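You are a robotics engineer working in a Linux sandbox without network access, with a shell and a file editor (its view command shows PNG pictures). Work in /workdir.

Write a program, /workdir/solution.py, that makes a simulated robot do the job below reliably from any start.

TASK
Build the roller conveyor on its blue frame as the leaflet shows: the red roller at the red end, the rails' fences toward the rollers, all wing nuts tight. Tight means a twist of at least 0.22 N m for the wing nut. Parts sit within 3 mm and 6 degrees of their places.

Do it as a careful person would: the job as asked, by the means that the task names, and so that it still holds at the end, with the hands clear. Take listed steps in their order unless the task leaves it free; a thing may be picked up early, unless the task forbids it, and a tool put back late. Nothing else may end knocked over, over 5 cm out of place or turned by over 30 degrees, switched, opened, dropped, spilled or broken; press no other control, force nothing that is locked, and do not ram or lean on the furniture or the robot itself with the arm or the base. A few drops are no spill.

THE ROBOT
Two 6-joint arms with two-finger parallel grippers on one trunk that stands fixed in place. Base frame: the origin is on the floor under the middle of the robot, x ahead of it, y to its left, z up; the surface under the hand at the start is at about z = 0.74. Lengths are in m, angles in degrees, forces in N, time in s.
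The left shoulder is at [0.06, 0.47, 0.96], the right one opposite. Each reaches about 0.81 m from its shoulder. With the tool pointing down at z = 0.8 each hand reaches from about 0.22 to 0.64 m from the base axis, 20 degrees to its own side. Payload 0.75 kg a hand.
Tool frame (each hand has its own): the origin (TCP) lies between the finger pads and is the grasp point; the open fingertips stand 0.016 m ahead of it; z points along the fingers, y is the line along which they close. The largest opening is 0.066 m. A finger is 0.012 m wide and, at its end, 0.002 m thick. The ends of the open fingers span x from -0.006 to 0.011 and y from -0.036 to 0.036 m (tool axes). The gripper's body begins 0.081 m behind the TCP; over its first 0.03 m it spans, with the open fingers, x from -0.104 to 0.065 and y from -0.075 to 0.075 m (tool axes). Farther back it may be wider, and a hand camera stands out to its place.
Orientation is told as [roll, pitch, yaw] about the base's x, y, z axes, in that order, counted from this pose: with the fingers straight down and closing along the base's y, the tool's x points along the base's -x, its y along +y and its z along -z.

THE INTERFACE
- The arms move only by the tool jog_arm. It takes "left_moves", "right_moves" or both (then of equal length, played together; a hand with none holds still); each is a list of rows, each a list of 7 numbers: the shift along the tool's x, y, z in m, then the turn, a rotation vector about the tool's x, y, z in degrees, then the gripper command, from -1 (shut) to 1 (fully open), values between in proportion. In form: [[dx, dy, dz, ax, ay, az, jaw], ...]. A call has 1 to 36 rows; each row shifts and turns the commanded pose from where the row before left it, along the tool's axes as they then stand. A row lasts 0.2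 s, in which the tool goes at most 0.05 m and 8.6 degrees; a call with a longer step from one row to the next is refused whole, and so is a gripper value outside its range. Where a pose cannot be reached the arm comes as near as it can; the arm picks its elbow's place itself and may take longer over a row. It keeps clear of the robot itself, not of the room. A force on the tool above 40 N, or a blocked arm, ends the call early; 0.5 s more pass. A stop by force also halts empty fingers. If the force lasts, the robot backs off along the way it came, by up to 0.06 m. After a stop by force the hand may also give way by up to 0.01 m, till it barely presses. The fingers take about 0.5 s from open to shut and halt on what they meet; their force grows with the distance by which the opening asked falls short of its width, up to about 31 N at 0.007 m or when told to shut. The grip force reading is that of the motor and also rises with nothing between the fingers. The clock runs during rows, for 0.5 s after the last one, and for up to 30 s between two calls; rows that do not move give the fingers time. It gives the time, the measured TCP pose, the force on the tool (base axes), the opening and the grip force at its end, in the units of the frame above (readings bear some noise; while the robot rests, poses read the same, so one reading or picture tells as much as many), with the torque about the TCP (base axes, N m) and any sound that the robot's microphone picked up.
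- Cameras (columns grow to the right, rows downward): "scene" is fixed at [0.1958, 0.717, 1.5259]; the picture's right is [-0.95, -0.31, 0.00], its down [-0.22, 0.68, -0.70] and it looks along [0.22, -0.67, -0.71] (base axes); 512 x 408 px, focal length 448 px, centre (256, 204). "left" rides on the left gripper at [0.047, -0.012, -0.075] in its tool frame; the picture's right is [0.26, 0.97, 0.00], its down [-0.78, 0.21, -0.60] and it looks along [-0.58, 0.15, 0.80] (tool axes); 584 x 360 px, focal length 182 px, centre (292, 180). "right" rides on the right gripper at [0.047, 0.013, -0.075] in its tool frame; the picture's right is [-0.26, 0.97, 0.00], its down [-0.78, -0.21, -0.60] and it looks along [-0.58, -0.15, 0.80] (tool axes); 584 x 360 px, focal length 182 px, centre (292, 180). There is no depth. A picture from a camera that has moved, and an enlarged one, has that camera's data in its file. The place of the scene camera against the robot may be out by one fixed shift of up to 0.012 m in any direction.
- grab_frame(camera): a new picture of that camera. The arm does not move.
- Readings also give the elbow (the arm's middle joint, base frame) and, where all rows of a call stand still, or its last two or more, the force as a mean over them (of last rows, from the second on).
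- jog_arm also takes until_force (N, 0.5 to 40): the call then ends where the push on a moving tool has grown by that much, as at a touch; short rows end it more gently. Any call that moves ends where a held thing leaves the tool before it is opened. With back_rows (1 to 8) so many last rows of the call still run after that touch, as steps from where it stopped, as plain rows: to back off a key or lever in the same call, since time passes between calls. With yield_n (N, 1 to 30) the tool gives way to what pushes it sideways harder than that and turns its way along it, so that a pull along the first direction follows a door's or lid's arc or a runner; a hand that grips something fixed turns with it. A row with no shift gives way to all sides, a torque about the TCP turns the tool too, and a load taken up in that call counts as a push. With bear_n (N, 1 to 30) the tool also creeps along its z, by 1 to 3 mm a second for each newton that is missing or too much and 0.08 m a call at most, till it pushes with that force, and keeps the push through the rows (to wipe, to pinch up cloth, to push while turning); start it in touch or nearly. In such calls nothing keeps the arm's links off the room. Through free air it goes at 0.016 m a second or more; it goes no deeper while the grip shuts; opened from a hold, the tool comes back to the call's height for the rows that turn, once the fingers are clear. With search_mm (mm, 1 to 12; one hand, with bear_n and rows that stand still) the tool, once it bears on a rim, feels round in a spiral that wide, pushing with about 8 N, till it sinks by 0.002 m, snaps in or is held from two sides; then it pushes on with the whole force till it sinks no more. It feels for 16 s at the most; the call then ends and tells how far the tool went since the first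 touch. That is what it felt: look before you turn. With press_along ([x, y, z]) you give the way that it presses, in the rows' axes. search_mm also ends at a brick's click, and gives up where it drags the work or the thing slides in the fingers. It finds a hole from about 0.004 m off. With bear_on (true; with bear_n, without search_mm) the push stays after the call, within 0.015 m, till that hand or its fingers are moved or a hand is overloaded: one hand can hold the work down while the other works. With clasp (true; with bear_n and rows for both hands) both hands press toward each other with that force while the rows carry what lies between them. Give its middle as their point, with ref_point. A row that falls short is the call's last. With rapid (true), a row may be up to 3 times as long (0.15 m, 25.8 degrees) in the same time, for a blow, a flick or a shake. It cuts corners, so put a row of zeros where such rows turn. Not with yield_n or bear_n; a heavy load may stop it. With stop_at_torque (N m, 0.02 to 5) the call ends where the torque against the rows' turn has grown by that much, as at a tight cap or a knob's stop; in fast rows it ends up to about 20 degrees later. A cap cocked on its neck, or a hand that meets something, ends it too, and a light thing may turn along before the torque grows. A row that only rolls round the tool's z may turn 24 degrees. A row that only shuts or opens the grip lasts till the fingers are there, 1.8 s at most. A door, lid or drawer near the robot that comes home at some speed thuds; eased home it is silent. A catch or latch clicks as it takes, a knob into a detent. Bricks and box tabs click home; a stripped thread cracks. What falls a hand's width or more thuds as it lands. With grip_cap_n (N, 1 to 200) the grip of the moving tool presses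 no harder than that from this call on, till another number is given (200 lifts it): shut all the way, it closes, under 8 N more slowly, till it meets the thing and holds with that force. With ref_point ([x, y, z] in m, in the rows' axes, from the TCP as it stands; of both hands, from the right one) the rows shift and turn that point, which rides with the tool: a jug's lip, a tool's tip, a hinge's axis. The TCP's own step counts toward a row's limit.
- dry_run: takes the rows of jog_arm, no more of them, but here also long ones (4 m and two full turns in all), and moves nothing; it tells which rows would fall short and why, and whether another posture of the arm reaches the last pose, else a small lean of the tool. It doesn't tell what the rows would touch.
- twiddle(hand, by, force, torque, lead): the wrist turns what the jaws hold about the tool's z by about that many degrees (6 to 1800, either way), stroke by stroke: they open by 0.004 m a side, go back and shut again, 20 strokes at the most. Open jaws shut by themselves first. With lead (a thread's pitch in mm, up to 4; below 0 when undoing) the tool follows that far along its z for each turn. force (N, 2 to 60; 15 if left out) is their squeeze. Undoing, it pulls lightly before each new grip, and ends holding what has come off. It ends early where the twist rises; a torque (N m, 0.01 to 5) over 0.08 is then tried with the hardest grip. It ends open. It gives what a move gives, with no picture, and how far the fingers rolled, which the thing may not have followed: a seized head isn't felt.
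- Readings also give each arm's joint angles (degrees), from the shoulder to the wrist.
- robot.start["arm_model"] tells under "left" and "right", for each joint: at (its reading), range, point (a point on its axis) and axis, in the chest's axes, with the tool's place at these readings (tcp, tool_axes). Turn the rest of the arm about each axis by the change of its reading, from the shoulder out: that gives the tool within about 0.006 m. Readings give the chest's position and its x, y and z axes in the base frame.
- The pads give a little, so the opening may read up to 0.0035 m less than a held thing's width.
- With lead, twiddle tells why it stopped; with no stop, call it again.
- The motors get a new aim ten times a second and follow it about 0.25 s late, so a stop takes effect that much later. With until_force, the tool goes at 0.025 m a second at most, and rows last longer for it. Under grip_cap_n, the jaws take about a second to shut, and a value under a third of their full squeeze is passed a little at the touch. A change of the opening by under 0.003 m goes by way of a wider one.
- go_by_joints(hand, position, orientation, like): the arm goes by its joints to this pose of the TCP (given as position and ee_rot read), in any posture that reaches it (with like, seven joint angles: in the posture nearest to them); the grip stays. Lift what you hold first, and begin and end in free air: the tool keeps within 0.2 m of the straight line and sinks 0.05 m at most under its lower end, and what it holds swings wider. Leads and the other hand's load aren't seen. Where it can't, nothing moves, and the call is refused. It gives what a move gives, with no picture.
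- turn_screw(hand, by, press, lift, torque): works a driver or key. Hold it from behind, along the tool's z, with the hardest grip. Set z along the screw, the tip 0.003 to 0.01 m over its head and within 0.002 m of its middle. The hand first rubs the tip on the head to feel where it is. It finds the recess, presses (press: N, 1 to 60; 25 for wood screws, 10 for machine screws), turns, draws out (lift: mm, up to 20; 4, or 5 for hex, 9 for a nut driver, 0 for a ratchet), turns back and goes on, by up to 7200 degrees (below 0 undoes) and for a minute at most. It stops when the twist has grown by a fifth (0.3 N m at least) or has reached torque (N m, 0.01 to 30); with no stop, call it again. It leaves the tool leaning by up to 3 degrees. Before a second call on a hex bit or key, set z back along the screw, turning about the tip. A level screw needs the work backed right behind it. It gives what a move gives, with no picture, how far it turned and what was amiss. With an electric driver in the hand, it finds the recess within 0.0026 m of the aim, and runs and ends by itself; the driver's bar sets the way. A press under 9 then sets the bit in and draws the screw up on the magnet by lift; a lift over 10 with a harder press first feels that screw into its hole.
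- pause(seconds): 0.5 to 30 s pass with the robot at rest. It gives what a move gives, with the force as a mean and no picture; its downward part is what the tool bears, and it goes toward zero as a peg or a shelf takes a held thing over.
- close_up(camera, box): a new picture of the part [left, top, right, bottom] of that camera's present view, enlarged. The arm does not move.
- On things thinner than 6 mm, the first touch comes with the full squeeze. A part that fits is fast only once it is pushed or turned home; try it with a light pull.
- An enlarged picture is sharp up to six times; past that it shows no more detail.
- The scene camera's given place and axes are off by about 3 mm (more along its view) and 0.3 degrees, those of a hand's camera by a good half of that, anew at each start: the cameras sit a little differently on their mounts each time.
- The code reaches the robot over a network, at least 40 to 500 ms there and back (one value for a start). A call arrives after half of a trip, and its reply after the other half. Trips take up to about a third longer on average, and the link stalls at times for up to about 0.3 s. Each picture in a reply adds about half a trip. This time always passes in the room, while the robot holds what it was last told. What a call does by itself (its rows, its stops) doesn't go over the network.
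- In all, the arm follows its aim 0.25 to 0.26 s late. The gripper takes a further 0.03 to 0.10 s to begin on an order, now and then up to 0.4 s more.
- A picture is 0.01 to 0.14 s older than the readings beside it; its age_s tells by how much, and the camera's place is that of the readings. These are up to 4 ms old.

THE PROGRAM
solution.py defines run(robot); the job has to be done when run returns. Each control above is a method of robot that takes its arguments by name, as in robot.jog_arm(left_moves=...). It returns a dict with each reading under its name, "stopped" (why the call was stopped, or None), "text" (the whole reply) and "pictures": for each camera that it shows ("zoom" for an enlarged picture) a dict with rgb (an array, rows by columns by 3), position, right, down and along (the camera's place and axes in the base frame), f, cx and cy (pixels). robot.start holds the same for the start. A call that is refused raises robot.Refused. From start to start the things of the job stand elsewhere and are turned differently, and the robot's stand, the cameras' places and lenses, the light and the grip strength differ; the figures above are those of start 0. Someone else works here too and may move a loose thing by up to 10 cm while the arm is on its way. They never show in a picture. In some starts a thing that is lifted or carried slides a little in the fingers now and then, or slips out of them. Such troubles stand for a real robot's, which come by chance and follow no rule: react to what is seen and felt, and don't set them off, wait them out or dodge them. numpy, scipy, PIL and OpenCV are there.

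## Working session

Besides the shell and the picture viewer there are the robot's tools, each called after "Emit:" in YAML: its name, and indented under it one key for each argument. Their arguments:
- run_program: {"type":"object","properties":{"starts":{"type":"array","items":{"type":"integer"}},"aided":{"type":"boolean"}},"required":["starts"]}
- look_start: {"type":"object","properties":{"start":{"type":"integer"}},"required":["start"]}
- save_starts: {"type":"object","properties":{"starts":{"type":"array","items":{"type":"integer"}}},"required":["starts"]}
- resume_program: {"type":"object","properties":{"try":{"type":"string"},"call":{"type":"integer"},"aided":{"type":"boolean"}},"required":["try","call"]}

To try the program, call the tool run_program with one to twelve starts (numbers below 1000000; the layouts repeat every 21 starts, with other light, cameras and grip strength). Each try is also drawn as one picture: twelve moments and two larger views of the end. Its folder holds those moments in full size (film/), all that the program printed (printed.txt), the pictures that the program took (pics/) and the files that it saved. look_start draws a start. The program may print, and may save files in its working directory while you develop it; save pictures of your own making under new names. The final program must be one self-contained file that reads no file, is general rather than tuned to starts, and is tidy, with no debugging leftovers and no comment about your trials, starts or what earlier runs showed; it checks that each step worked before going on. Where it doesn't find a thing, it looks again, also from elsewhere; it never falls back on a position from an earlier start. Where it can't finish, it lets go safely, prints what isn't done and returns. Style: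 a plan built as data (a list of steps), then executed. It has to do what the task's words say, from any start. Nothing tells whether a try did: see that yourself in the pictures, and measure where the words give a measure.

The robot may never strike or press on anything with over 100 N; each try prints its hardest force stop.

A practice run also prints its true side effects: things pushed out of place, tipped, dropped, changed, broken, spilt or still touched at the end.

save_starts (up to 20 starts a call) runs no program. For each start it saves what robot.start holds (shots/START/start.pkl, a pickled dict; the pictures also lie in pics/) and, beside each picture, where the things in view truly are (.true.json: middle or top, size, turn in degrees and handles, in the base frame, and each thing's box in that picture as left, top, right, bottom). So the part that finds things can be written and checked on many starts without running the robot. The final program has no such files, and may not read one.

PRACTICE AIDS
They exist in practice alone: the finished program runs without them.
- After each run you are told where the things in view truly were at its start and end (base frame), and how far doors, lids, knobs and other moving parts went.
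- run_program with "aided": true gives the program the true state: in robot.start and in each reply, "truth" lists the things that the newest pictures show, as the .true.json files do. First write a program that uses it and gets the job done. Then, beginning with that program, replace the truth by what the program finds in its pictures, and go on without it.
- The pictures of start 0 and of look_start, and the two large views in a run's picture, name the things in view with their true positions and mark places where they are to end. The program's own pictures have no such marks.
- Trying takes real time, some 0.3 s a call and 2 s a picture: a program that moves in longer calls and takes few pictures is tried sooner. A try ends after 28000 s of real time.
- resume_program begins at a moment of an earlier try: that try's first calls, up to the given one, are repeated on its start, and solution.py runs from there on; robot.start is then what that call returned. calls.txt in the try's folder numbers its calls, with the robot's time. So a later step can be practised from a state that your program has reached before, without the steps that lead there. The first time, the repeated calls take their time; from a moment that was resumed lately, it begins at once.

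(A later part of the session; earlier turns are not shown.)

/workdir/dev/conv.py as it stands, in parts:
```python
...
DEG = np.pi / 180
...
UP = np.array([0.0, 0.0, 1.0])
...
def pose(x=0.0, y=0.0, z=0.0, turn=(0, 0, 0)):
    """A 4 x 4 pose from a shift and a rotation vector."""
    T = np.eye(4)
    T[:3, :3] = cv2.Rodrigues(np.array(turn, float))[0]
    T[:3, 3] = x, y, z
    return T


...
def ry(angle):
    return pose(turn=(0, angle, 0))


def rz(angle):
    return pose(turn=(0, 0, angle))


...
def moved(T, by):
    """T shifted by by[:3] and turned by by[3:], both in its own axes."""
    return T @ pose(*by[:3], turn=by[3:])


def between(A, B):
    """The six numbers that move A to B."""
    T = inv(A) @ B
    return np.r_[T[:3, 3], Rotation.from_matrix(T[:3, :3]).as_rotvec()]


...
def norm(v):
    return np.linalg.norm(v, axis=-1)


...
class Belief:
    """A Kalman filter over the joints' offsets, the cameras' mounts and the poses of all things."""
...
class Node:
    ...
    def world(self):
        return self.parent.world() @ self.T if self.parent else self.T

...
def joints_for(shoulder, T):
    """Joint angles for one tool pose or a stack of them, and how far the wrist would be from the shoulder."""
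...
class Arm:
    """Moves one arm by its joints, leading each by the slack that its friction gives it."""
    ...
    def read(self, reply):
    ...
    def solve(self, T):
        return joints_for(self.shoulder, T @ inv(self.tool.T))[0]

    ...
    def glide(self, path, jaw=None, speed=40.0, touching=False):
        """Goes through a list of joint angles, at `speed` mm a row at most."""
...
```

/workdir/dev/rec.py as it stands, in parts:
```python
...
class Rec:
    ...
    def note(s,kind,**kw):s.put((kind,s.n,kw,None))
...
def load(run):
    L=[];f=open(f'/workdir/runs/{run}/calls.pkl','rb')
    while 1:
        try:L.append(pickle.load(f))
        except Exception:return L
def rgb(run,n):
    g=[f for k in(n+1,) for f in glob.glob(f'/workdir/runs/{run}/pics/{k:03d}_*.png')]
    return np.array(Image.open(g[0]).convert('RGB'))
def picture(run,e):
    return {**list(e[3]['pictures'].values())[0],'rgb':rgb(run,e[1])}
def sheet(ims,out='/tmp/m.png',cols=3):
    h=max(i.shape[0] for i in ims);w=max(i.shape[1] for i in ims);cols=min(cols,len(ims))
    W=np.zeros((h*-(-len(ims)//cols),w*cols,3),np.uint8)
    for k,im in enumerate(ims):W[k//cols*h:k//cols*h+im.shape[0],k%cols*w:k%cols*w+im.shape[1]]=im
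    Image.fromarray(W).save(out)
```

Emit:
run_program:
  starts: [2,7,8,14,16,19]

```text
start 2: the program ran to its end; ended at 193 s after 123 calls; force stops 0; side effects: none; picture: runs/008_start2/film.png
truly, at the start (base frame, m): saddle bush middle [0.297, -0.15, 0.754], turned -104.0 degrees; saddle bush middle [0.604, -0.251, 0.754], turned -120.0 degrees; saddle bush middle [0.484, -0.296, 0.754], turned 52.0 degrees; saddle bush middle [0.353, -0.292, 0.754], turned -49.0 degrees; saddle bush middle [0.381, -0.169, 0.754], turned 122.0 degrees; saddle bush middle [0.655, -0.037, 0.754], turned -24.0 degrees; saddle bush middle [0.432, -0.223, 0.754], turned 13.0 degrees; saddle bush middle [0.286, -0.109, 0.754], turned -17.0 degrees; steel roller middle [0.335, 0.355, 0.775], turned -1.0 degrees; steel roller middle [0.551, 0.351, 0.775], turned -1.0 degrees; steel roller middle [0.479, 0.352, 0.775], turned -1.0 degrees; brake roller middle [0.407, 0.353, 0.775], turned -1.0 degrees; guide rail middle [0.375, 0.094, 0.755], turned -87.0 degrees; guide rail middle [0.308, 0.091, 0.755], turned -90.0 degrees; wing nut middle [0.317, -0.211, 0.75], turned 100.0 degrees; wing nut middle [0.457, -0.174, 0.75], turned -154.0 degrees
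truly, at the end (base frame, m): saddle bush middle [0.297, -0.15, 0.754], turned -104.0 degrees; saddle bush middle [0.604, -0.251, 0.754], turned -120.0 degrees; saddle bush middle [0.484, -0.296, 0.754], turned 52.0 degrees; saddle bush middle [0.353, -0.292, 0.754], turned -49.0 degrees; saddle bush middle [0.381, -0.169, 0.754], turned 122.0 degrees; saddle bush middle [0.655, -0.037, 0.754], turned -24.0 degrees; saddle bush middle [0.432, -0.223, 0.754], turned 13.0 degrees; saddle bush middle [0.286, -0.109, 0.754], turned -17.0 degrees; steel roller middle [0.335, 0.355, 0.775], turned -1.0 degrees; steel roller middle [0.551, 0.351, 0.775], turned -1.0 degrees; steel roller middle [0.479, 0.352, 0.775], turned -1.0 degrees; brake roller middle [0.407, 0.353, 0.775], turned -1.0 degrees; guide rail middle [0.375, 0.094, 0.755], turned -87.0 degrees; guide rail middle [0.308, 0.091, 0.755], turned -90.0 degrees; wing nut middle [0.317, -0.211, 0.75], turned 100.0 degrees; wing nut middle [0.457, -0.174, 0.75], turned -154.0 degrees
(500, -40, 0) 0.19 10 [452. -88. 250.]
(330, -120, 0) 0.01 0 [ 314. -137.  258.]
(300, -450, 0) 0.0 0 [ 284. -467.  258.]
(500, -350, 0) 0.0 0 [ 484. -367.  258.]
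(660, -330, 0) 0.25 15 [ 580. -362.  245.]
(650, -60, 0) 0.7 25 [ 546. -138.  225.]
(440, -40, 0) 0.04 5 [434. -62. 159.]
(470, -90, 0) 0.06 5 [ 472. -100.  161.]
(430, -60, 0) 0.14 5 [410. -76. 159.]
(500, 40, 0) 0.2 10 [453.  88. 250.]
(330, 120, 0) 0.01 0 [315. 137. 258.]
(300, 450, 0) 0.0 0 [285. 467. 258.]
(500, 350, 0) 0.0 0 [485. 367. 258.]
(660, 330, 0) 0.25 15 [580. 362. 244.]
(650, 60, 0) 0.7 25 [547. 138. 224.]
(440, 40, 0) 0.05 5 [434.  62. 159.]
(470, 90, 0) 0.06 5 [472.  99. 160.]
(430, 60, 0) 0.14 5 [410.  77. 158.]

start 7: the program ran to its end; ended at 159 s after 123 calls; force stops 0; side effects: none; picture: runs/008_start7/film.png
truly, at the start (base frame, m): saddle bush middle [0.396, -0.308, 0.754], turned 45.0 degrees; saddle bush middle [0.487, -0.4, 0.754], turned -169.0 degrees; saddle bush middle [0.495, -0.256, 0.754], turned 135.0 degrees; saddle bush middle [0.628, -0.232, 0.754], turned -142.0 degrees; saddle bush middle [0.742, -0.311, 0.754], turned -97.0 degrees; saddle bush middle [0.334, -0.351, 0.754], turned 123.0 degrees; saddle bush middle [0.665, -0.315, 0.754], turned -84.0 degrees; saddle bush middle [0.658, -0.188, 0.754], turned -102.0 degrees; steel roller middle [0.361, 0.231, 0.775], turned 4.0 degrees; steel roller middle [0.576, 0.246, 0.775], turned 4.0 degrees; steel roller middle [0.504, 0.241, 0.775], turned 4.0 degrees; brake roller middle [0.432, 0.236, 0.775], turned 4.0 degrees; guide rail middle [0.364, -0.102, 0.755], turned -91.0 degrees; guide rail middle [0.289, -0.004, 0.755], turned -88.0 degrees; wing nut middle [0.434, -0.424, 0.75], turned -31.0 degrees; wing nut middle [0.416, -0.263, 0.75], turned -20.0 degrees
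truly, at the end (base frame, m): saddle bush middle [0.396, -0.308, 0.754], turned 45.0 degrees; saddle bush middle [0.487, -0.4, 0.754], turned -169.0 degrees; saddle bush middle [0.495, -0.256, 0.754], turned 135.0 degrees; saddle bush middle [0.334, -0.351, 0.754], turned 123.0 degrees; saddle bush middle [0.658, -0.188, 0.754], turned -102.0 degrees; steel roller middle [0.361, 0.231, 0.775], turned 4.0 degrees; steel roller middle [0.576, 0.246, 0.775], turned 4.0 degrees; steel roller middle [0.504, 0.241, 0.775], turned 4.0 degrees; brake roller middle [0.432, 0.236, 0.775], turned 4.0 degrees; guide rail middle [0.364, -0.102, 0.755], turned -91.0 degrees; guide rail middle [0.289, -0.004, 0.755], turned -88.0 degrees; wing nut middle [0.434, -0.424, 0.75], turned -31.0 degrees; wing nut middle [0.416, -0.263, 0.75], turned -20.0 degrees; wing nut middle [0.533, -0.334, 0.75], turned 115.0 degrees; ball bearing middle [0.36, 0.492, 0.775], turned -90.0 degrees; brass spacer middle [0.36, 0.546, 0.765], turned -90.0 degrees
(500, -40, 0) 0.19 10 [452. -88. 251.]
(330, -120, 0) 0.01 0 [ 314. -137.  258.]
(300, -450, 0) 0.0 0 [ 284. -467.  258.]
(500, -350, 0) 0.0 0 [ 484. -367.  258.]
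(660, -330, 0) 0.25 15 [ 580. -362.  245.]
(650, -60, 0) 0.7 25 [ 546. -138.  225.]
(440, -40, 0) 0.04 5 [434. -62. 159.]
(470, -90, 0) 0.06 5 [ 472. -100.  161.]
(430, -60, 0) 0.14 5 [410. -76. 159.]
(500, 40, 0) 0.2 10 [453.  88. 250.]
(330, 120, 0) 0.01 0 [315. 137. 258.]
(300, 450, 0) 0.0 0 [285. 467. 258.]
(500, 350, 0) 0.0 0 [485. 367. 258.]
(660, 330, 0) 0.25 15 [580. 362. 244.]
(650, 60, 0) 0.7 25 [547. 138. 224.]
(440, 40, 0) 0.05 5 [434.  62. 158.]
(470, 90, 0) 0.06 5 [472.  99. 160.]
(430, 60, 0) 0.14 5 [410.  77. 158.]

start 8: the program ran to its end; ended at 177 s after 123 calls; force stops 0; side effects: none; picture: runs/008_start8/film.png
truly, at the start (base frame, m): saddle bush middle [0.504, -0.032, 0.754], turned -68.0 degrees; saddle bush middle [0.409, -0.045, 0.754], turned -23.0 degrees; saddle bush middle [0.571, -0.065, 0.754], turned 125.0 degrees; saddle bush middle [0.321, -0.184, 0.754], turned 159.0 degrees; saddle bush middle [0.295, -0.234, 0.754], turned -84.0 degrees; saddle bush middle [0.469, -0.218, 0.754], turned 129.0 degrees; saddle bush middle [0.586, 0.136, 0.754], turned -90.0 degrees; saddle bush middle [0.475, -0.175, 0.754], turned -180.0 degrees; steel roller middle [0.282, 0.435, 0.775], turned 4.0 degrees; steel roller middle [0.498, 0.449, 0.775], turned 4.0 degrees; steel roller middle [0.426, 0.444, 0.775], turned 4.0 degrees; brake roller middle [0.354, 0.439, 0.775], turned 4.0 degrees; guide rail middle [0.326, 0.112, 0.755], turned -89.0 degrees; guide rail middle [0.257, 0.11, 0.755], turned 90.0 degrees; wing nut middle [0.369, -0.109, 0.75], turned 157.0 degrees; wing nut middle [0.489, -0.076, 0.75], turned 178.0 degrees
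truly, at the end (base frame, m): saddle bush middle [0.504, -0.032, 0.754], turned -68.0 degrees; saddle bush middle [0.571, -0.065, 0.754], turned 125.0 degrees; saddle bush middle [0.321, -0.184, 0.754], turned 159.0 degrees; saddle bush middle [0.295, -0.234, 0.754], turned -84.0 degrees; saddle bush middle [0.469, -0.218, 0.754], turned 129.0 degrees; saddle bush middle [0.586, 0.136, 0.754], turned -90.0 degrees; saddle bush middle [0.475, -0.175, 0.754], turned -180.0 degrees; steel roller middle [0.282, 0.435, 0.775], turned 4.0 degrees; steel roller middle [0.498, 0.449, 0.775], turned 4.0 degrees; steel roller middle [0.426, 0.444, 0.775], turned 4.0 degrees; brake roller middle [0.354, 0.439, 0.775], turned 4.0 degrees; guide rail middle [0.326, 0.112, 0.755], turned -89.0 degrees; guide rail middle [0.257, 0.11, 0.755], turned 90.0 degrees; wing nut middle [0.369, -0.109, 0.75], turned 157.0 degrees; wing nut middle [0.489, -0.076, 0.75], turned 178.0 degrees; wing nut middle [0.5, -0.135, 0.75], turned 27.0 degrees
(500, -40, 0) 0.19 10 [452. -88. 251.]
(330, -120, 0) 0.01 0 [ 314. -137.  258.]
(300, -450, 0) 0.0 0 [ 284. -467.  258.]
(500, -350, 0) 0.0 0 [ 484. -367.  258.]
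(660, -330, 0) 0.25 15 [ 580. -362.  245.]
(650, -60, 0) 0.7 25 [ 546. -138.  225.]
(440, -40, 0) 0.04 5 [434. -63. 159.]
(470, -90, 0) 0.06 5 [ 472. -100.  161.]
(430, -60, 0) 0.14 5 [410. -77. 159.]
(500, 40, 0) 0.19 10 [452.  88. 250.]
(330, 120, 0) 0.01 0 [314. 137. 258.]
(300, 450, 0) 0.0 0 [284. 467. 258.]
(500, 350, 0) 0.0 0 [484. 367. 258.]
(660, 330, 0) 0.25 15 [580. 362. 244.]
(650, 60, 0) 0.7 25 [546. 138. 224.]
(440, 40, 0) 0.04 5 [434.  62. 159.]
(470, 90, 0) 0.06 5 [472. 100. 160.]
(430, 60, 0) 0.14 5 [410.  76. 158.]

start 14: the program ran to its end; ended at 173 s after 123 calls; force stops 0; side effects: none; picture: runs/008_start14/film.png
truly, at the start (base frame, m): saddle bush middle [0.715, -0.287, 0.754], turned -165.0 degrees; saddle bush middle [0.283, -0.335, 0.754], turned -58.0 degrees; saddle bush middle [0.592, -0.23, 0.754], turned 105.0 degrees; saddle bush middle [0.644, -0.223, 0.754], turned 28.0 degrees; saddle bush middle [0.429, -0.378, 0.754], turned 21.0 degrees; saddle bush middle [0.671, -0.357, 0.754], turned 59.0 degrees; saddle bush middle [0.345, -0.278, 0.754], turned -133.0 degrees; saddle bush middle [0.505, -0.376, 0.754], turned 46.0 degrees; steel roller middle [0.381, 0.231, 0.775], turned 8.0 degrees; steel roller middle [0.595, 0.262, 0.775], turned 8.0 degrees; steel roller middle [0.524, 0.252, 0.775], turned 8.0 degrees; brake roller middle [0.453, 0.241, 0.775], turned 8.0 degrees; guide rail middle [0.385, -0.081, 0.755], turned -88.0 degrees; guide rail middle [0.302, -0.044, 0.755], turned -84.0 degrees; wing nut middle [0.46, -0.299, 0.75], turned 30.0 degrees; wing nut middle [0.535, -0.303, 0.75], turned 66.0 degrees
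truly, at the end (base frame, m): saddle bush middle [0.715, -0.287, 0.754], turned -165.0 degrees; saddle bush middle [0.283, -0.335, 0.754], turned -58.0 degrees; saddle bush middle [0.592, -0.23, 0.754], turned 105.0 degrees; saddle bush middle [0.644, -0.223, 0.754], turned 28.0 degrees; saddle bush middle [0.429, -0.378, 0.754], turned 21.0 degrees; saddle bush middle [0.671, -0.357, 0.754], turned 59.0 degrees; saddle bush middle [0.345, -0.278, 0.754], turned -133.0 degrees; saddle bush middle [0.505, -0.376, 0.754], turned 46.0 degrees; steel roller middle [0.381, 0.231, 0.775], turned 8.0 degrees; steel roller middle [0.595, 0.262, 0.775], turned 8.0 degrees; steel roller middle [0.524, 0.252, 0.775], turned 8.0 degrees; brake roller middle [0.453, 0.241, 0.775], turned 8.0 degrees; guide rail middle [0.385, -0.081, 0.755], turned -88.0 degrees; guide rail middle [0.302, -0.044, 0.755], turned -84.0 degrees; wing nut middle [0.46, -0.299, 0.75], turned 30.0 degrees; wing nut middle [0.535, -0.303, 0.75], turned 66.0 degrees
(500, -40, 0) 0.2 10 [452. -88. 250.]
(330, -120, 0) 0.01 0 [ 314. -137.  258.]
(300, -450, 0) 0.0 0 [ 284. -467.  258.]
(500, -350, 0) 0.0 0 [ 484. -367.  258.]
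(660, -330, 0) 0.25 15 [ 580. -362.  244.]
(650, -60, 0) 0.7 25 [ 546. -138.  225.]
(440, -40, 0) 0.04 5 [434. -62. 159.]
(470, -90, 0) 0.06 5 [472. -99. 160.]
(430, -60, 0) 0.14 5 [410. -76. 159.]
(500, 40, 0) 0.2 10 [453.  89. 251.]
(330, 120, 0) 0.01 0 [315. 137. 259.]
(300, 450, 0) 0.0 0 [285. 467. 259.]
(500, 350, 0) 0.0 0 [485. 367. 259.]
(660, 330, 0) 0.25 15 [580. 363. 245.]
(650, 60, 0) 0.7 25 [547. 139. 225.]
(440, 40, 0) 0.04 5 [435.  63. 159.]
(470, 90, 0) 0.07 5 [473.  99. 161.]
(430, 60, 0) 0.14 5 [410.  77. 159.]

start 16: the program ran to its end; ended at 174 s after 123 calls; force stops 0; side effects: none; picture: runs/008_start16/film.png
truly, at the start (base frame, m): saddle bush middle [0.29, -0.111, 0.754], turned 20.0 degrees; saddle bush middle [0.536, -0.115, 0.754], turned 93.0 degrees; saddle bush middle [0.62, -0.124, 0.754], turned -58.0 degrees; saddle bush middle [0.528, -0.162, 0.754], turned 107.0 degrees; saddle bush middle [0.614, -0.206, 0.754], turned 73.0 degrees; saddle bush middle [0.443, -0.128, 0.754], turned -116.0 degrees; saddle bush middle [0.495, -0.105, 0.754], turned -148.0 degrees; saddle bush middle [0.352, -0.093, 0.754], turned 122.0 degrees; steel roller middle [0.378, 0.43, 0.775], turned 6.0 degrees; steel roller middle [0.593, 0.451, 0.775], turned 6.0 degrees; steel roller middle [0.522, 0.444, 0.775], turned 6.0 degrees; guide rail middle [0.365, 0.128, 0.755], turned -93.0 degrees; guide rail middle [0.298, 0.124, 0.755], turned -93.0 degrees; wing nut middle [0.354, -0.169, 0.75], turned -170.0 degrees; wing nut middle [0.496, -0.287, 0.75], turned -141.0 degrees; wing nut middle [0.576, -0.267, 0.75], turned 159.0 degrees
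truly, at the end (base frame, m): saddle bush middle [0.29, -0.111, 0.754], turned 20.0 degrees; saddle bush middle [0.536, -0.115, 0.754], turned 93.0 degrees; saddle bush middle [0.62, -0.124, 0.754], turned -58.0 degrees; saddle bush middle [0.528, -0.162, 0.754], turned 107.0 degrees; saddle bush middle [0.614, -0.206, 0.754], turned 73.0 degrees; steel roller middle [0.378, 0.43, 0.775], turned 6.0 degrees; steel roller middle [0.593, 0.451, 0.775], turned 6.0 degrees; steel roller middle [0.522, 0.444, 0.775], turned 6.0 degrees; brake roller middle [0.45, 0.437, 0.775], turned 6.0 degrees; guide rail middle [0.365, 0.128, 0.755], turned -93.0 degrees; guide rail middle [0.298, 0.124, 0.755], turned -93.0 degrees; wing nut middle [0.496, -0.287, 0.75], turned -141.0 degrees; wing nut middle [0.576, -0.267, 0.75], turned 159.0 degrees; wing nut middle [0.693, -0.116, 0.75], turned 51.0 degrees; end disc middle [0.36, 0.595, 0.779], turned -90.0 degrees; ball bearing middle [0.36, 0.642, 0.775], turned -90.0 degrees
(500, -40, 0) 0.2 10 [453. -88. 251.]
(330, -120, 0) 0.01 0 [ 314. -137.  258.]
(300, -450, 0) 0.0 0 [ 284. -467.  258.]
(500, -350, 0) 0.0 0 [ 484. -367.  258.]
(660, -330, 0) 0.25 15 [ 580. -362.  245.]
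(650, -60, 0) 0.7 25 [ 546. -138.  225.]
(440, -40, 0) 0.05 5 [434. -62. 159.]
(470, -90, 0) 0.06 5 [472. -99. 161.]
(430, -60, 0) 0.14 5 [410. -77. 159.]
(500, 40, 0) 0.19 10 [452.  88. 249.]
(330, 120, 0) 0.01 0 [314. 137. 257.]
(300, 450, 0) 0.0 0 [284. 467. 257.]
(500, 350, 0) 0.0 0 [484. 367. 257.]
(660, 330, 0) 0.25 15 [580. 362. 244.]
(650, 60, 0) 0.7 25 [546. 138. 224.]
(440, 40, 0) 0.04 5 [434.  62. 158.]
(470, 90, 0) 0.06 5 [472. 100. 159.]
(430, 60, 0) 0.14 5 [410.  76. 158.]

start 19: the program ran to its end; ended at 164 s after 123 calls; force stops 0; side effects: none; picture: runs/008_start19/film.png
truly, at the start (base frame, m): saddle bush middle [0.493, -0.301, 0.754], turned -76.0 degrees; saddle bush middle [0.48, -0.189, 0.754], turned -65.0 degrees; saddle bush middle [0.537, -0.295, 0.754], turned -89.0 degrees; saddle bush middle [0.589, -0.264, 0.754], turned 34.0 degrees; saddle bush middle [0.448, -0.383, 0.754], turned -52.0 degrees; saddle bush middle [0.607, -0.175, 0.754], turned 173.0 degrees; saddle bush middle [0.367, -0.243, 0.754], turned -165.0 degrees; saddle bush middle [0.635, -0.343, 0.754], turned 119.0 degrees; steel roller middle [0.418, 0.325, 0.775], turned 0.0 degrees; steel roller middle [0.634, 0.326, 0.775], turned 0.0 degrees; steel roller middle [0.562, 0.325, 0.775], turned 0.0 degrees; brake roller middle [0.49, 0.325, 0.775], turned 0.0 degrees; guide rail middle [0.429, 0.064, 0.755], turned -91.0 degrees; guide rail middle [0.345, 0.03, 0.755], turned -91.0 degrees; wing nut middle [0.343, -0.347, 0.75], turned 172.0 degrees; wing nut middle [0.436, -0.143, 0.75], turned 78.0 degrees
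truly, at the end (base frame, m): saddle bush middle [0.493, -0.301, 0.754], turned -76.0 degrees; saddle bush middle [0.48, -0.189, 0.754], turned -65.0 degrees; saddle bush middle [0.537, -0.295, 0.754], turned -89.0 degrees; saddle bush middle [0.589, -0.264, 0.754], turned 34.0 degrees; saddle bush middle [0.448, -0.383, 0.754], turned -52.0 degrees; saddle bush middle [0.607, -0.175, 0.754], turned 173.0 degrees; saddle bush middle [0.635, -0.343, 0.754], turned 119.0 degrees; steel roller middle [0.418, 0.325, 0.775], turned 0.0 degrees; steel roller middle [0.634, 0.326, 0.775], turned 0.0 degrees; steel roller middle [0.562, 0.325, 0.775], turned 0.0 degrees; brake roller middle [0.49, 0.325, 0.775], turned 0.0 degrees; guide rail middle [0.429, 0.064, 0.755], turned -91.0 degrees; guide rail middle [0.345, 0.03, 0.755], turned -91.0 degrees; wing nut middle [0.343, -0.347, 0.75], turned 172.0 degrees; wing nut middle [0.527, -0.239, 0.75], turned 158.0 degrees; wing nut middle [0.668, -0.245, 0.75], turned -79.0 degrees
(500, -40, 0) 0.2 10 [452. -88. 250.]
(330, -120, 0) 0.01 0 [ 314. -137.  258.]
(300, -450, 0) 0.0 0 [ 284. -467.  258.]
(500, -350, 0) 0.0 0 [ 484. -367.  258.]
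(660, -330, 0) 0.25 15 [ 580. -362.  244.]
(650, -60, 0) 0.7 25 [ 546. -138.  225.]
(440, -40, 0) 0.04 5 [434. -62. 159.]
(470, -90, 0) 0.06 5 [ 472. -100.  160.]
(430, -60, 0) 0.14 5 [410. -76. 159.]
(500, 40, 0) 0.19 10 [452.  88. 250.]
(330, 120, 0) 0.01 0 [314. 137. 258.]
(300, 450, 0) 0.0 0 [284. 467. 258.]
(500, 350, 0) 0.0 0 [484. 367. 258.]
(660, 330, 0) 0.25 15 [580. 362. 244.]
(650, 60, 0) 0.7 25 [546. 138. 224.]
(440, 40, 0) 0.04 5 [434.  62. 158.]
(470, 90, 0) 0.06 5 [472. 100. 160.]
(430, 60, 0) 0.14 5 [410.  76. 158.]
```

```bash
cd /workdir/dev; cat > /tmp/a.py <<'E'
import sys;sys.path.insert(0,'/workdir/dev')
from conv import *
from rec import *
np.set_printoptions(precision=2,suppress=True,linewidth=200)
for s in(2,7,8,14,16,19):
    L=load(f'008_start{s}')
    for arm in('right','left'):
        S=[e[2] for e in L if e[0]=='servo' and e[2]['arm']==arm]
        out=[]
        for j in range(3):
            E=np.array([(d['q']-d['q2'])/DEG for d in S if d['j']==j]);sg=np.array([np.sign(d['q']-d['q1']) for d in S if d['j']==j])
            if j==0:out.append((E*sg).mean(0))
            out.append(np.sqrt((E**2).mean(0)))
        dr=[]
        for k,e in enumerate(L):
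            if e[0]=='jog_arm':last=e
            if e[0]=='pause' and arm+'_moves' in last[2]:dr.append(1000*norm(np.array(e[3][arm+'_position'])-last[3][arm+'_position']))
        print(s,arm[0],*out,'drift',np.median(dr).round(1),max(dr).round(1))
run='008_start7';L=load(run)
sheet([picture(run,e)['rgb'] for e in L if e[0] in('grab_frame','close_up')][:12],cols=3)
E
python /tmp/a.py
```

```text
2 r [-0.04 -0.1  -0.23 -0.08 -0.14  0.03] [0.18 0.18 0.41 0.2  0.37 0.16] [0.12 0.14 0.38 0.26 0.48 0.22] [0.18 0.13 0.18 0.3  0.36 0.25] drift 0.4 0.6
2 l [-0.12 -0.06 -0.18 -0.12 -0.13 -0.1 ] [0.16 0.16 0.3  0.35 0.22 0.18] [0.16 0.2  0.51 0.33 0.33 0.24] [0.12 0.56 0.4  0.31 0.43 0.13] drift 0.5 0.7
7 r [-0.03  0.07 -0.24 -0.11 -0.15 -0.02] [0.14 0.15 0.35 0.25 0.33 0.15] [0.11 0.13 0.4  0.29 0.38 0.14] [0.14 0.14 0.27 0.39 0.45 0.25] drift 0.3 0.5
7 l [-0.31  0.06 -0.2  -0.15 -0.05 -0.07] [0.41 0.17 0.42 0.28 0.35 0.16] [0.36 0.11 0.44 0.27 0.41 0.18] [0.38 0.18 0.52 0.33 0.43 0.12] drift 0.3 0.6
8 r [-0.13 -0.11 -0.2  -0.26 -0.42 -0.14] [0.18 0.18 0.42 0.33 0.5  0.27] [0.17 0.12 0.22 0.31 0.44 0.21] [0.08 0.16 0.29 0.28 0.47 0.18] drift 0.4 1.0
8 l [-0.15 -0.07 -0.04 -0.15 -0.11 -0.19] [0.25 0.17 0.28 0.37 0.3  0.3 ] [0.26 0.24 0.39 0.38 0.44 0.21] [0.18 0.06 0.26 0.28 0.43 0.22] drift 0.3 0.5
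14 r [-0.14  0.01 -0.32 -0.13 -0.08 -0.12] [0.28 0.23 0.78 0.27 0.49 0.27] [0.19 0.19 0.28 0.3  0.38 0.2 ] [0.11 0.17 0.34 0.31 0.42 0.14] drift 0.3 0.8
14 l [ 0.03 -0.09 -0.11 -0.2  -0.33  0.  ] [0.15 0.17 0.26 0.32 0.43 0.18] [0.12 0.16 0.43 0.29 0.51 0.1 ] [0.11 0.19 0.46 0.29 0.47 0.15] drift 0.3 0.7
16 r [-0.14 -0.08 -0.17 -0.08 -0.22  0.05] [0.23 0.17 0.36 0.29 0.34 0.23] [0.24 0.16 0.35 0.22 0.3  0.2 ] [0.24 0.18 0.38 0.28 0.37 0.17] drift 0.3 0.8
16 l [-0.08  0.04 -0.07 -0.04 -0.05 -0.09] [0.17 0.23 0.33 0.29 0.25 0.19] [0.16 0.13 0.26 0.26 0.33 0.11] [0.17 0.13 0.27 0.35 0.35 0.17] drift 0.3 0.5
19 r [-0.02 -0.09 -0.02 -0.12 -0.29 -0.21] [0.09 0.18 0.32 0.21 0.37 0.29] [0.06 0.14 0.28 0.33 0.33 0.29] [0.04 0.14 0.43 0.22 0.4  0.32] drift 0.2 0.5
19 l [-0.07 -0.02 -0.13 -0.12 -0.38 -0.04] [0.15 0.11 0.29 0.22 0.49 0.18] [0.19 0.11 0.3  0.34 0.34 0.26] [0.13 0.13 0.3  0.3  0.32 0.18] drift 0.3 0.5Traceback (most recent call last):
  File "/tmp/a.py", line 20, in <module>
    sheet([picture(run,e)['rgb'] for e in L if e[0] in('grab_frame','close_up')][:12],cols=3)
           ~~~~~~~^^^^^^^
  File "/workdir/dev/rec.py", line 28, in picture
    return {**list(e[3]['pictures'].values())[0],'rgb':rgb(run,e[1])}
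                                                       ~~~^^^^^^^^^^
  File "/workdir/dev/rec.py", line 26, in rgb
    return np.array(Image.open(g[0]).convert('RGB'))
                               ~^^^
IndexError: list index out of range
```

View /tmp/m.png

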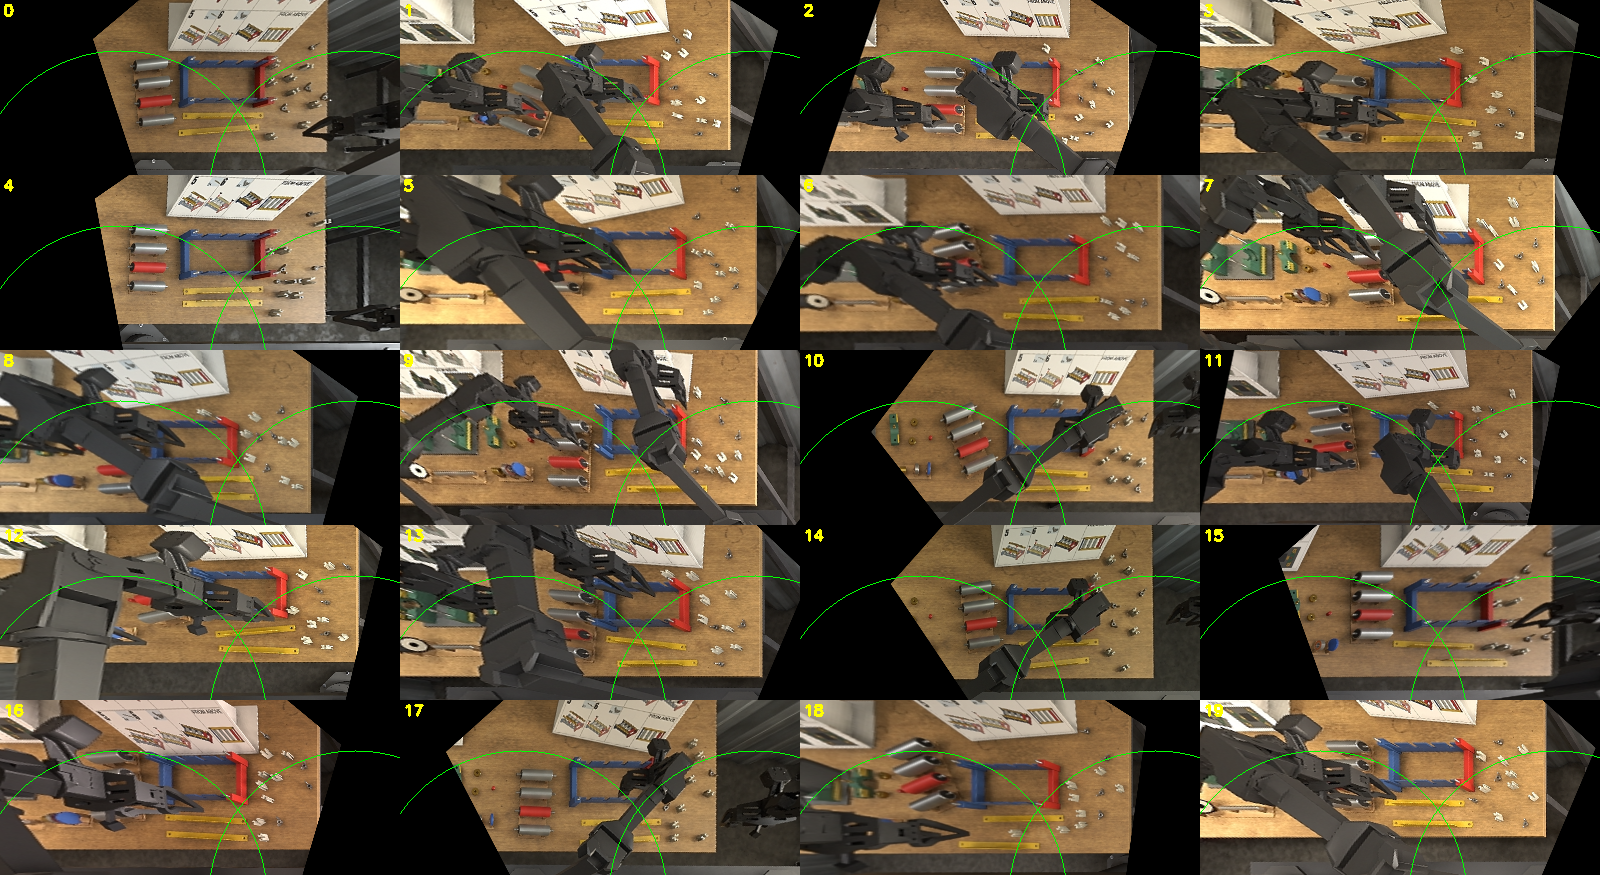

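```bash
cd /workdir; ls runs/008_start7/pics | grep png | head -20 | tr '\n' ' '; grep -E "grab|close" runs/008_start7/calls.txt | head -12 | tr '\n' ';'; cat > /tmp/a.py <<'E'
import sys;sys.path.insert(0,'/workdir/dev')
from conv import *
from rec import *
np.set_printoptions(precision=2,suppress=True,linewidth=200)
def rd(r,h):
    T=pose(*(np.array(r[h+'_position'])*1000-740*UP));T[:3,:3]=Rotation.from_euler('xyz',r[h+'_ee_rot'],degrees=True).as_matrix()*[-1,1,-1];return T
L=load('008_start19');h='right';sh=np.array([60,-470,220.])
C=rd(L[0][3],h);qp=joints_for(sh,C)[0];cp=qp
for e in L:
    if e[0]=='jog_arm' and h+'_moves' in e[2]:
        for r in e[2][h+'_moves']:C=moved(C,np.array(r[:6])*[1e3,1e3,1e3,DEG,DEG,DEG])
        T=rd(e[3],h);q=joints_for(sh,T)[0];c=joints_for(sh,C)[0]
        print(len(e[2][h+'_moves']),'dc',(c-cp)/DEG,'dq',(q-qp)/DEG,'lead',(c-q)/DEG);qp=q;cp=c
E
python /tmp/a.py
```

```text
000_left.png 000_right.png 000_scene.png 004_right.png 007_right.png 011_right.png 014_right.png 018_right.png 022_right.png 025_right.png 026_zoom.png 030_right.png 031_zoom.png 036_right.png 037_zoom.png 078_left.png 082_left.png 086_left.png 089_left.png 093_left.png 3 7.0 s grab_frame;6 10.3 s grab_frame;9 14.6 s grab_frame;12 18.4 s grab_frame;15 21.5 s grab_frame;18 25.2 s grab_frame;21 28.5 s grab_frame;22 28.7 s close_up;25 33.6 s grab_frame;26 33.9 s close_up;29 40.9 s grab_frame;30 41.1 s close_up;7 dc [ -6.32  26.35 -24.2    0.22 -13.64 -21.07] dq [ -6.17  26.51 -24.8    0.37 -12.66 -20.86] lead [-0.15 -0.16  0.6  -0.15 -0.98 -0.21]
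6 dc [  9.42 -22.54  31.94  -0.84  -0.12   9.28] dq [  8.92 -21.63  32.07  -1.06  -1.07   8.82] lead [ 0.35 -1.07  0.47  0.07 -0.03  0.25]
11 dc [-52.72 -36.3   39.29   0.84  -2.42 -52.57] dq [-52.51 -37.09  39.69   1.68  -2.53 -52.72] lead [ 0.15 -0.28  0.07 -0.77  0.08  0.4 ]
8 dc [ 13.53  42.68 -46.31  -1.19   5.33  13.51] dq [ 13.13  42.08 -45.58  -1.08   5.18  13.34] lead [ 0.54  0.32 -0.65 -0.88  0.23  0.57]
5 dc [ -2.7    8.11 -10.09   1.   -14.85  -2.72] dq [ -2.15   8.41 -10.44   0.94 -14.24  -2.42] lead [-0.01  0.03 -0.3  -0.82 -0.37  0.28]
8 dc [ 23.48   6.54  -4.09  -1.19 -12.07  23.64] dq [ 23.19   6.58  -4.58  -1.48 -11.8   23.4 ] lead [ 0.28 -0.02  0.18 -0.53 -0.64  0.52]
6 dc [12.85  8.78 -6.41  1.33 17.94 12.85] dq [12.71  8.85 -6.57  0.93 17.7  13.12] lead [ 0.42 -0.08  0.34 -0.13 -0.4   0.26]
13 dc [ -6.1   -0.98  -0.36  -0.63   0.14 -81.37] dq [ -5.29   0.32  -0.62  -0.57   0.26 -80.57] lead [-0.39 -1.38  0.6  -0.19 -0.53 -0.54]
24 dc [  7.09  -8.03  12.54   0.6   -5.77 156.96] dq [  6.23  -7.87  12.25   0.47  -5.9  155.93] lead [ 0.46 -1.55  0.89 -0.06 -0.39  0.49]
2 dc [ 0.5   2.84  0.5  -2.44  1.86  0.67] dq [ 0.51  1.18  0.54 -2.24  1.83  0.82] lead [ 0.45  0.11  0.85 -0.27 -0.36  0.34]
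2 dc [-0.3  -0.33 -0.72  0.79 -0.98 -0.76] dq [ 0.03  0.04 -0.26  0.27 -0.6  -0.13] lead [ 0.12 -0.27  0.4   0.25 -0.74 -0.29]
2 dc [-0.11 -0.32  1.21 -0.2   0.64  0.21] dq [0.02 0.02 1.   0.03 0.03 0.02] lead [-0.01 -0.61  0.61  0.02 -0.12 -0.11]
2 dc [-1.6  -1.28 -1.68  2.63 -1.73  0.5 ] dq [-1.36 -0.63 -0.87  2.37 -1.7   0.15] lead [-0.25 -1.25 -0.2   0.29 -0.15  0.24]
2 dc [ 0.33  1.85  1.18 -0.2   0.97 -0.44] dq [-0.01  0.4   0.35 -0.05  0.96 -0.05] lead [ 0.09  0.2   0.63  0.13 -0.14 -0.16]
2 dc [ 0.04 -1.76 -1.15  0.12 -0.99  0.15] dq [-0.01 -0.03 -0.84  0.42 -0.74 -0.08] lead [ 0.15 -1.54  0.32 -0.17 -0.39  0.07]
2 dc [-0.67 -1.22 -0.66  0.09  0.81 -1.57] dq [-0.2  -1.47 -0.04 -0.11  0.46 -1.32] lead [-0.33 -1.29 -0.3   0.03 -0.04 -0.18]
2 dc [-0.02  1.86 -0.61  0.21 -0.66  0.74] dq [-0.07  0.6  -1.07  0.16  0.1   0.32] lead [-0.28 -0.02  0.17  0.08 -0.8   0.24]
2 dc [ 0.24 -1.95  1.49 -0.08 -0.26 -0.77] dq [-0.01 -0.7   1.17  0.1  -0.99 -0.43] lead [-0.03 -1.27  0.49 -0.11 -0.07 -0.11]
2 dc [-0.27  1.81 -0.16 -1.66  3.1   2.79] dq [-0.02  0.3  -0.03 -1.65  3.23  2.38] lead [-0.28  0.23  0.36 -0.12 -0.2   0.3 ]
2 dc [ 0.06 -1.6   0.19  0.79 -1.14 -0.79] dq [-0.04 -0.01  0.01  0.72 -1.09 -0.29] lead [-0.17 -1.36  0.54 -0.06 -0.24 -0.2 ]
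2 dc [ 0.16  0.05 -0.06 -0.93  0.98  0.71] dq [ 0.01 -0.03  0.02 -0.52  1.03  0.21] lead [-0.02 -1.28  0.46 -0.47 -0.3   0.3 ]
4 dc [-3.22 -2.66 -1.05 -0.09 -2.72 -1.9 ] dq [-3.15 -2.48 -0.67 -0.27 -2.39 -1.82] lead [-0.09 -1.45  0.08 -0.29 -0.62  0.23]
2 dc [0.94 0.69 1.4  0.66 0.73 1.13] dq [ 0.42 -0.13  0.66  0.34  0.36  1.02] lead [ 0.44 -0.63  0.82  0.03 -0.26  0.34]
2 dc [-0.88  0.92 -1.22 -0.7  -0.64 -1.08] dq [-0.29  0.03 -0.12 -0.22 -0.64 -0.82] lead [-0.15  0.26 -0.27 -0.46 -0.27  0.07]
5 dc [ 8.06  1.34 -0.51  4.23  1.66  1.6 ] dq [ 7.49  1.58 -0.88  3.77  1.73  1.37] lead [ 0.42  0.02  0.09  0.01 -0.34  0.3 ]
2 dc [-0.83 -1.93  1.49 -0.45 -1.09 -0.96] dq [-0.18 -0.53  0.88 -0.5  -0.99 -0.36] lead [-0.23 -1.39  0.7   0.06 -0.45 -0.3 ]
2 dc [ 0.52  1.8  -1.4   0.94  0.89  0.28] dq [ 0.04  0.05 -0.28  0.7   0.39  0.09] lead [ 0.25  0.36 -0.42  0.3   0.06 -0.11]
4 dc [-4.47 -2.27  1.72 -3.65 -3.32 -2.3 ] dq [-3.9  -0.47  0.6  -3.35 -2.85 -2.25] lead [-0.32 -1.43  0.7   0.01 -0.42 -0.15]
2 dc [ 0.17 -0.18  0.09  0.7   0.38  0.73] dq [-0.05 -0.13  0.06  0.49  0.53  0.43] lead [-0.11 -1.48  0.73  0.22 -0.56  0.15]
2 dc [ 0.17  0.33 -0.24 -0.8  -0.99 -0.88] dq [ 0.03  0.02 -0.02 -0.18 -1.04 -0.79] lead [ 0.03 -1.17  0.51 -0.4  -0.51  0.06]
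2 dc [ 0.98  2.29 -1.15 -0.12  2.96  1.35] dq [ 0.66  1.04 -0.5  -0.5   2.68  1.33] lead [ 0.36  0.08 -0.13 -0.02 -0.23  0.09]
2 dc [-0.42 -1.28  1.17  0.87 -0.73 -1.18] dq [ 0.   -0.01  0.08  0.92 -0.4  -1.2 ] lead [-0.07 -1.19  0.96 -0.07 -0.57  0.1 ]
2 dc [-0.02  0.04  0.03 -1.05  0.67  1.23] dq [-0.01 -0.08  0.32 -0.9   0.39  0.97] lead [-0.08 -1.08  0.67 -0.23 -0.29  0.36]
4 dc [ 1.42  4.    0.28 -1.05  0.87 -0.92] dq [ 0.95  2.9  -0.02 -1.22  0.95 -0.33] lead [ 0.4   0.03  0.97 -0.05 -0.37 -0.23]
2 dc [-0.16 -1.74  0.45  0.69 -0.65  0.27] dq [-0.02 -0.13  0.28  0.71 -0.35 -0.21] lead [ 0.26 -1.58  1.14 -0.07 -0.66  0.25]
2 dc [ 0.08  0.91  0.13 -1.    0.73  0.8 ] dq [ 0.04 -0.12  0.64 -0.86  0.05  0.87] lead [ 0.3  -0.55  0.64 -0.21  0.01  0.18]
4 dc [ 0.54 -3.87  0.43  2.05 -3.32 -1.  ] dq [ 0.47 -2.87  0.47  1.5  -2.77 -0.39] lead [ 0.37 -1.54  0.6   0.34 -0.54 -0.43]
2 dc [-0.42  1.4  -0.99 -0.1   0.12  0.31] dq [ 0.03  0.03 -0.53  0.03  0.18 -0.17] lead [-0.08 -0.17  0.13  0.2  -0.61  0.05]
2 dc [-0.09 -0.21  1.43 -0.08 -0.22  0.29] dq [-0.03 -0.01  0.74  0.19 -0.47  0.01] lead [-0.14 -0.37  0.82 -0.07 -0.35  0.34]
17 dc [ -70.26  -62.35   42.27   -0.31   23.05 -108.44] dq [ -71.    -62.32   43.19    0.71   22.51 -108.6 ] lead [ 0.6  -0.4  -0.1  -1.09  0.19  0.5 ]
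```

```bash
cd /workdir; cat > dev/steps.py <<'E'
import sys;sys.path.insert(0,'/workdir/dev')
from conv import *
from rec import *
np.set_printoptions(precision=2,suppress=True,linewidth=200)
def rd(r,h):
    T=pose(*(np.array(r[h+'_position'])*1000-740*UP));T[:3,:3]=Rotation.from_euler('xyz',r[h+'_ee_rot'],degrees=True).as_matrix()*[-1,1,-1];return T
def series(run,h):
    L=load(run);sh=np.array([60,470 if h=='left' else -470,220.]);C=rd(L[0][3],h);out=[]
    for e in L:
        if e[0]=='jog_arm' and h+'_moves' in e[2]:
            for r in e[2][h+'_moves']:C=moved(C,np.array(r[:6])*[1e3,1e3,1e3,DEG,DEG,DEG])
            T=rd(e[3],h);out.append((C,T,joints_for(sh,C)[0]/DEG,joints_for(sh,T)[0]/DEG,e[3]['clock'],e[3][h+'_moment'],e[3][h+'_ft_force'],len(e[2][h+'_moves'])))
    return [np.array(x) for x in zip(*out)]
E
cat > /tmp/a.py <<'E'
import sys;sys.path.insert(0,'/workdir/dev')
from steps import *
D=[]
for s in(2,7,8,14,16,19):
  for h in('left','right'):
    C,T,c,q,t,m,f,n=[x[-31:-1] for x in series(f'008_start{s}',h)]
    lead=(c-q)[1:];sg=np.clip(np.diff(q,axis=0)/.1,-1,1);res=lead*0;bs=[]
    for j in range(6):
        A=np.c_[sg[:,j],np.ones(len(sg))];x=np.linalg.lstsq(A,lead[:,j],rcond=None)[0];res[:,j]=lead[:,j]-A@x;bs.append(x)
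    print(s,h[0],np.array(bs).T[0],np.array(bs).T[1],res.std(0));D.append((C[1:],c[1:],q[1:],res,np.diff(c,axis=0),np.diff(t)-.2*n[1:]))
R=np.vstack([d[3] for d in D]);print(np.corrcoef(R.T));print('lag1',[np.corrcoef(R[1:,j],R[:-1,j])[0,1].round(2) for j in range(6)])
print('dc',[np.corrcoef(R[:,j],np.concatenate([np.clip(d[4][:,j],-1,1) for d in D]))[0,1].round(2) for j in range(6)])
feats={'euler':lambda d:Rotation.from_matrix(d[0][:,:3,:3]*[-1,1,-1]).as_euler('xyz',degrees=True),'quat':lambda d:Rotation.from_matrix(d[0][:,:3,:3]).as_quat()*100,'c':lambda d:d[1],'q':lambda d:d[2],'pos':lambda d:d[0][:,:3,3]}
fr=np.arange(.3,6,.01)
for k,f in feats.items():
    P=sum(abs(np.einsum('fnk,nj->fkj',np.exp(2j*np.pi*fr[:,None,None]*f(d)),d[3]/d[3].std(0)))**2/len(d[3]) for d in D)/len(D)
    i=np.unravel_index(P.argmax(),P.shape);print(k,P.max().round(1),'period',1/fr[i[0]],i[1:])
E
python /tmp/a.py
```

```text
2 l [0.27 0.6  0.41 0.09 0.11 0.23] [ 0.03 -0.51  0.04  0.01 -0.13  0.11] [0.17 0.44 0.38 0.15 0.28 0.17]
2 r [0.27 0.69 0.37 0.12 0.13 0.19] [-0.   -0.43  0.2  -0.14 -0.21  0.  ] [0.13 0.37 0.34 0.13 0.24 0.26]
7 l [0.14 0.72 0.27 0.09 0.09 0.18] [-0.   -0.07 -0.28  0.3   0.04 -0.19] [0.1  0.34 0.29 0.14 0.25 0.18]
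7 r [0.29 0.61 0.37 0.08 0.03 0.17] [ 0.04 -0.59  0.22  0.17 -0.35  0.03] [0.2  0.42 0.4  0.17 0.27 0.2 ]
8 l [0.26 0.69 0.45 0.11 0.06 0.21] [ 0.06 -0.65  0.26  0.11 -0.2  -0.08] [0.13 0.38 0.34 0.13 0.21 0.19]
8 r [0.27 0.71 0.48 0.13 0.04 0.2 ] [-0.09 -0.32 -0.26 -0.14  0.12  0.06] [0.13 0.29 0.35 0.14 0.22 0.16]
14 l [0.3  0.58 0.39 0.09 0.01 0.24] [-0.1  -0.2  -0.14  0.19 -0.   -0.19] [0.18 0.41 0.45 0.14 0.25 0.22]
14 r [0.26 0.71 0.18 0.11 0.05 0.22] [-0.07 -0.67  0.34  0.45 -0.44 -0.06] [0.18 0.3  0.46 0.15 0.28 0.27]
16 l [0.26 0.72 0.38 0.08 0.11 0.24] [ 0.06 -0.5   0.15  0.05 -0.31 -0.  ] [0.15 0.31 0.33 0.16 0.22 0.27]
16 r [0.22 0.68 0.35 0.1  0.09 0.22] [ 0.02 -0.44  0.07 -0.08 -0.14  0.02] [0.08 0.29 0.38 0.15 0.23 0.17]
19 l [0.3  0.67 0.42 0.08 0.11 0.24] [-0.02 -0.55  0.23  0.15 -0.2   0.05] [0.18 0.45 0.28 0.13 0.22 0.18]
19 r [0.31 0.71 0.36 0.12 0.07 0.15] [ 0.04 -0.64  0.4  -0.04 -0.35  0.07] [0.12 0.38 0.25 0.18 0.21 0.17]
[[ 1.    0.1   0.02 -0.3   0.05  0.38]
 [ 0.1   1.   -0.57  0.    0.48 -0.04]
 [ 0.02 -0.57  1.   -0.05 -0.71  0.21]
 [-0.3   0.   -0.05  1.   -0.02 -0.42]
 [ 0.05  0.48 -0.71 -0.02  1.   -0.09]
 [ 0.38 -0.04  0.21 -0.42 -0.09  1.  ]]
lag1 [np.float64(0.27), np.float64(0.06), np.float64(0.24), np.float64(0.0), np.float64(0.16), np.float64(0.12)]
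dc [np.float64(0.11), np.float64(0.43), np.float64(0.27), np.float64(0.17), np.float64(0.19), np.float64(0.33)]
euler 2.5 period 0.16949152542372867 (np.int64(0), np.int64(1))
quat 2.3 period 0.21186440677966087 (np.int64(2), np.int64(3))
c 2.6 period 0.8928571428571422 (np.int64(0), np.int64(0))
q 3.6 period 2.5641025641025634 (np.int64(1), np.int64(3))
pos 2.3 period 0.29154518950437297 (np.int64(1), np.int64(1))
```

```bash
cd /workdir; cp solution.py dev/probe_survey.py; python - <<'E'
import re
s=open('/workdir/dev/rec.py').read()
s=s.replace("""    g=[f for k in(n+1,) for f in glob.glob(f'/workdir/runs/{run}/pics/{k:03d}_*.png')]
    return np.array(Image.open(g[0]).convert('RGB'))""","""    if run not in _idx:
        fs=sorted(glob.glob(f'/workdir/runs/{run}/pics/*.png'),key=lambda f:int(os.path.basename(f).split('_')[0]))
        ns=[e[1] for e in load(run) if e[0] in('grab_frame','close_up')]
        _idx[run]=dict(zip(ns[::-1],fs[::-1]))
    return np.array(Image.open(_idx[run][n]).convert('RGB'))
_idx={}""")
open('/workdir/dev/rec.py','w').write(s)
E
cat > /workdir/solution.py <<'E'
import os;os.environ['OMP_NUM_THREADS']='1'
import sys;sys.path.insert(0,'/workdir/dev')
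from conv import *
from rec import Rec
def run(robot):
    robot=Rec(robot);b=Belief();l,a=[Arm(robot,b,n) for n in('left','right')]
    l.glide([np.array([20,-30,115,0,90,0])*DEG])
    T0=pose(420,-120,130)@rz(np.pi/2)@ry(np.pi)
    a.glide([a.solve(T0)])
    def test(tag,rows,n=12,**kw):
        for sg in(1,-1):
            for k in range(n):
                a.read(robot.jog_arm(right_moves=[[sg*x/1000 for x in r[:3]]+[sg*x for x in r[3:]]+[1] for r in rows],**kw));robot.note('t',tag=tag,sg=sg,d=between(T0,a.tool.world())/[1,1,1,DEG,DEG,DEG],q=a.q/DEG,t=a.reply['clock'])
    test('x.02',[[.02,0,0,0,0,0]],6)
    test('x.1',[[.1,0,0,0,0,0]],6)
    test('x.4',[[.4,0,0,0,0,0]])
    test('x1',[[1,0,0,0,0,0]])
    test('x.1*10',[[.1,0,0,0,0,0]]*10,8)
    test('x1+tiny',[[1,0,0,0,0,0],[.02,0,0,0,0,0]],8)
    test('x1uf',[[1,0,0,0,0,0]],8,until_force=30)
    test('z2',[[0,0,2,0,0,0]])
    test('y1',[[0,1,0,0,0,0]])
    for k in range(8):
        a.read(robot.go_by_joints(hand='right',position=[.42+.001*k,-.12,.87],orientation=[0,0,90]));robot.note('t',tag='gbj',sg=1,d=between(T0,a.tool.world())/[1,1,1,DEG,DEG,DEG],q=a.q/DEG,t=a.reply['clock'])
E
```

```text
(no output)
```

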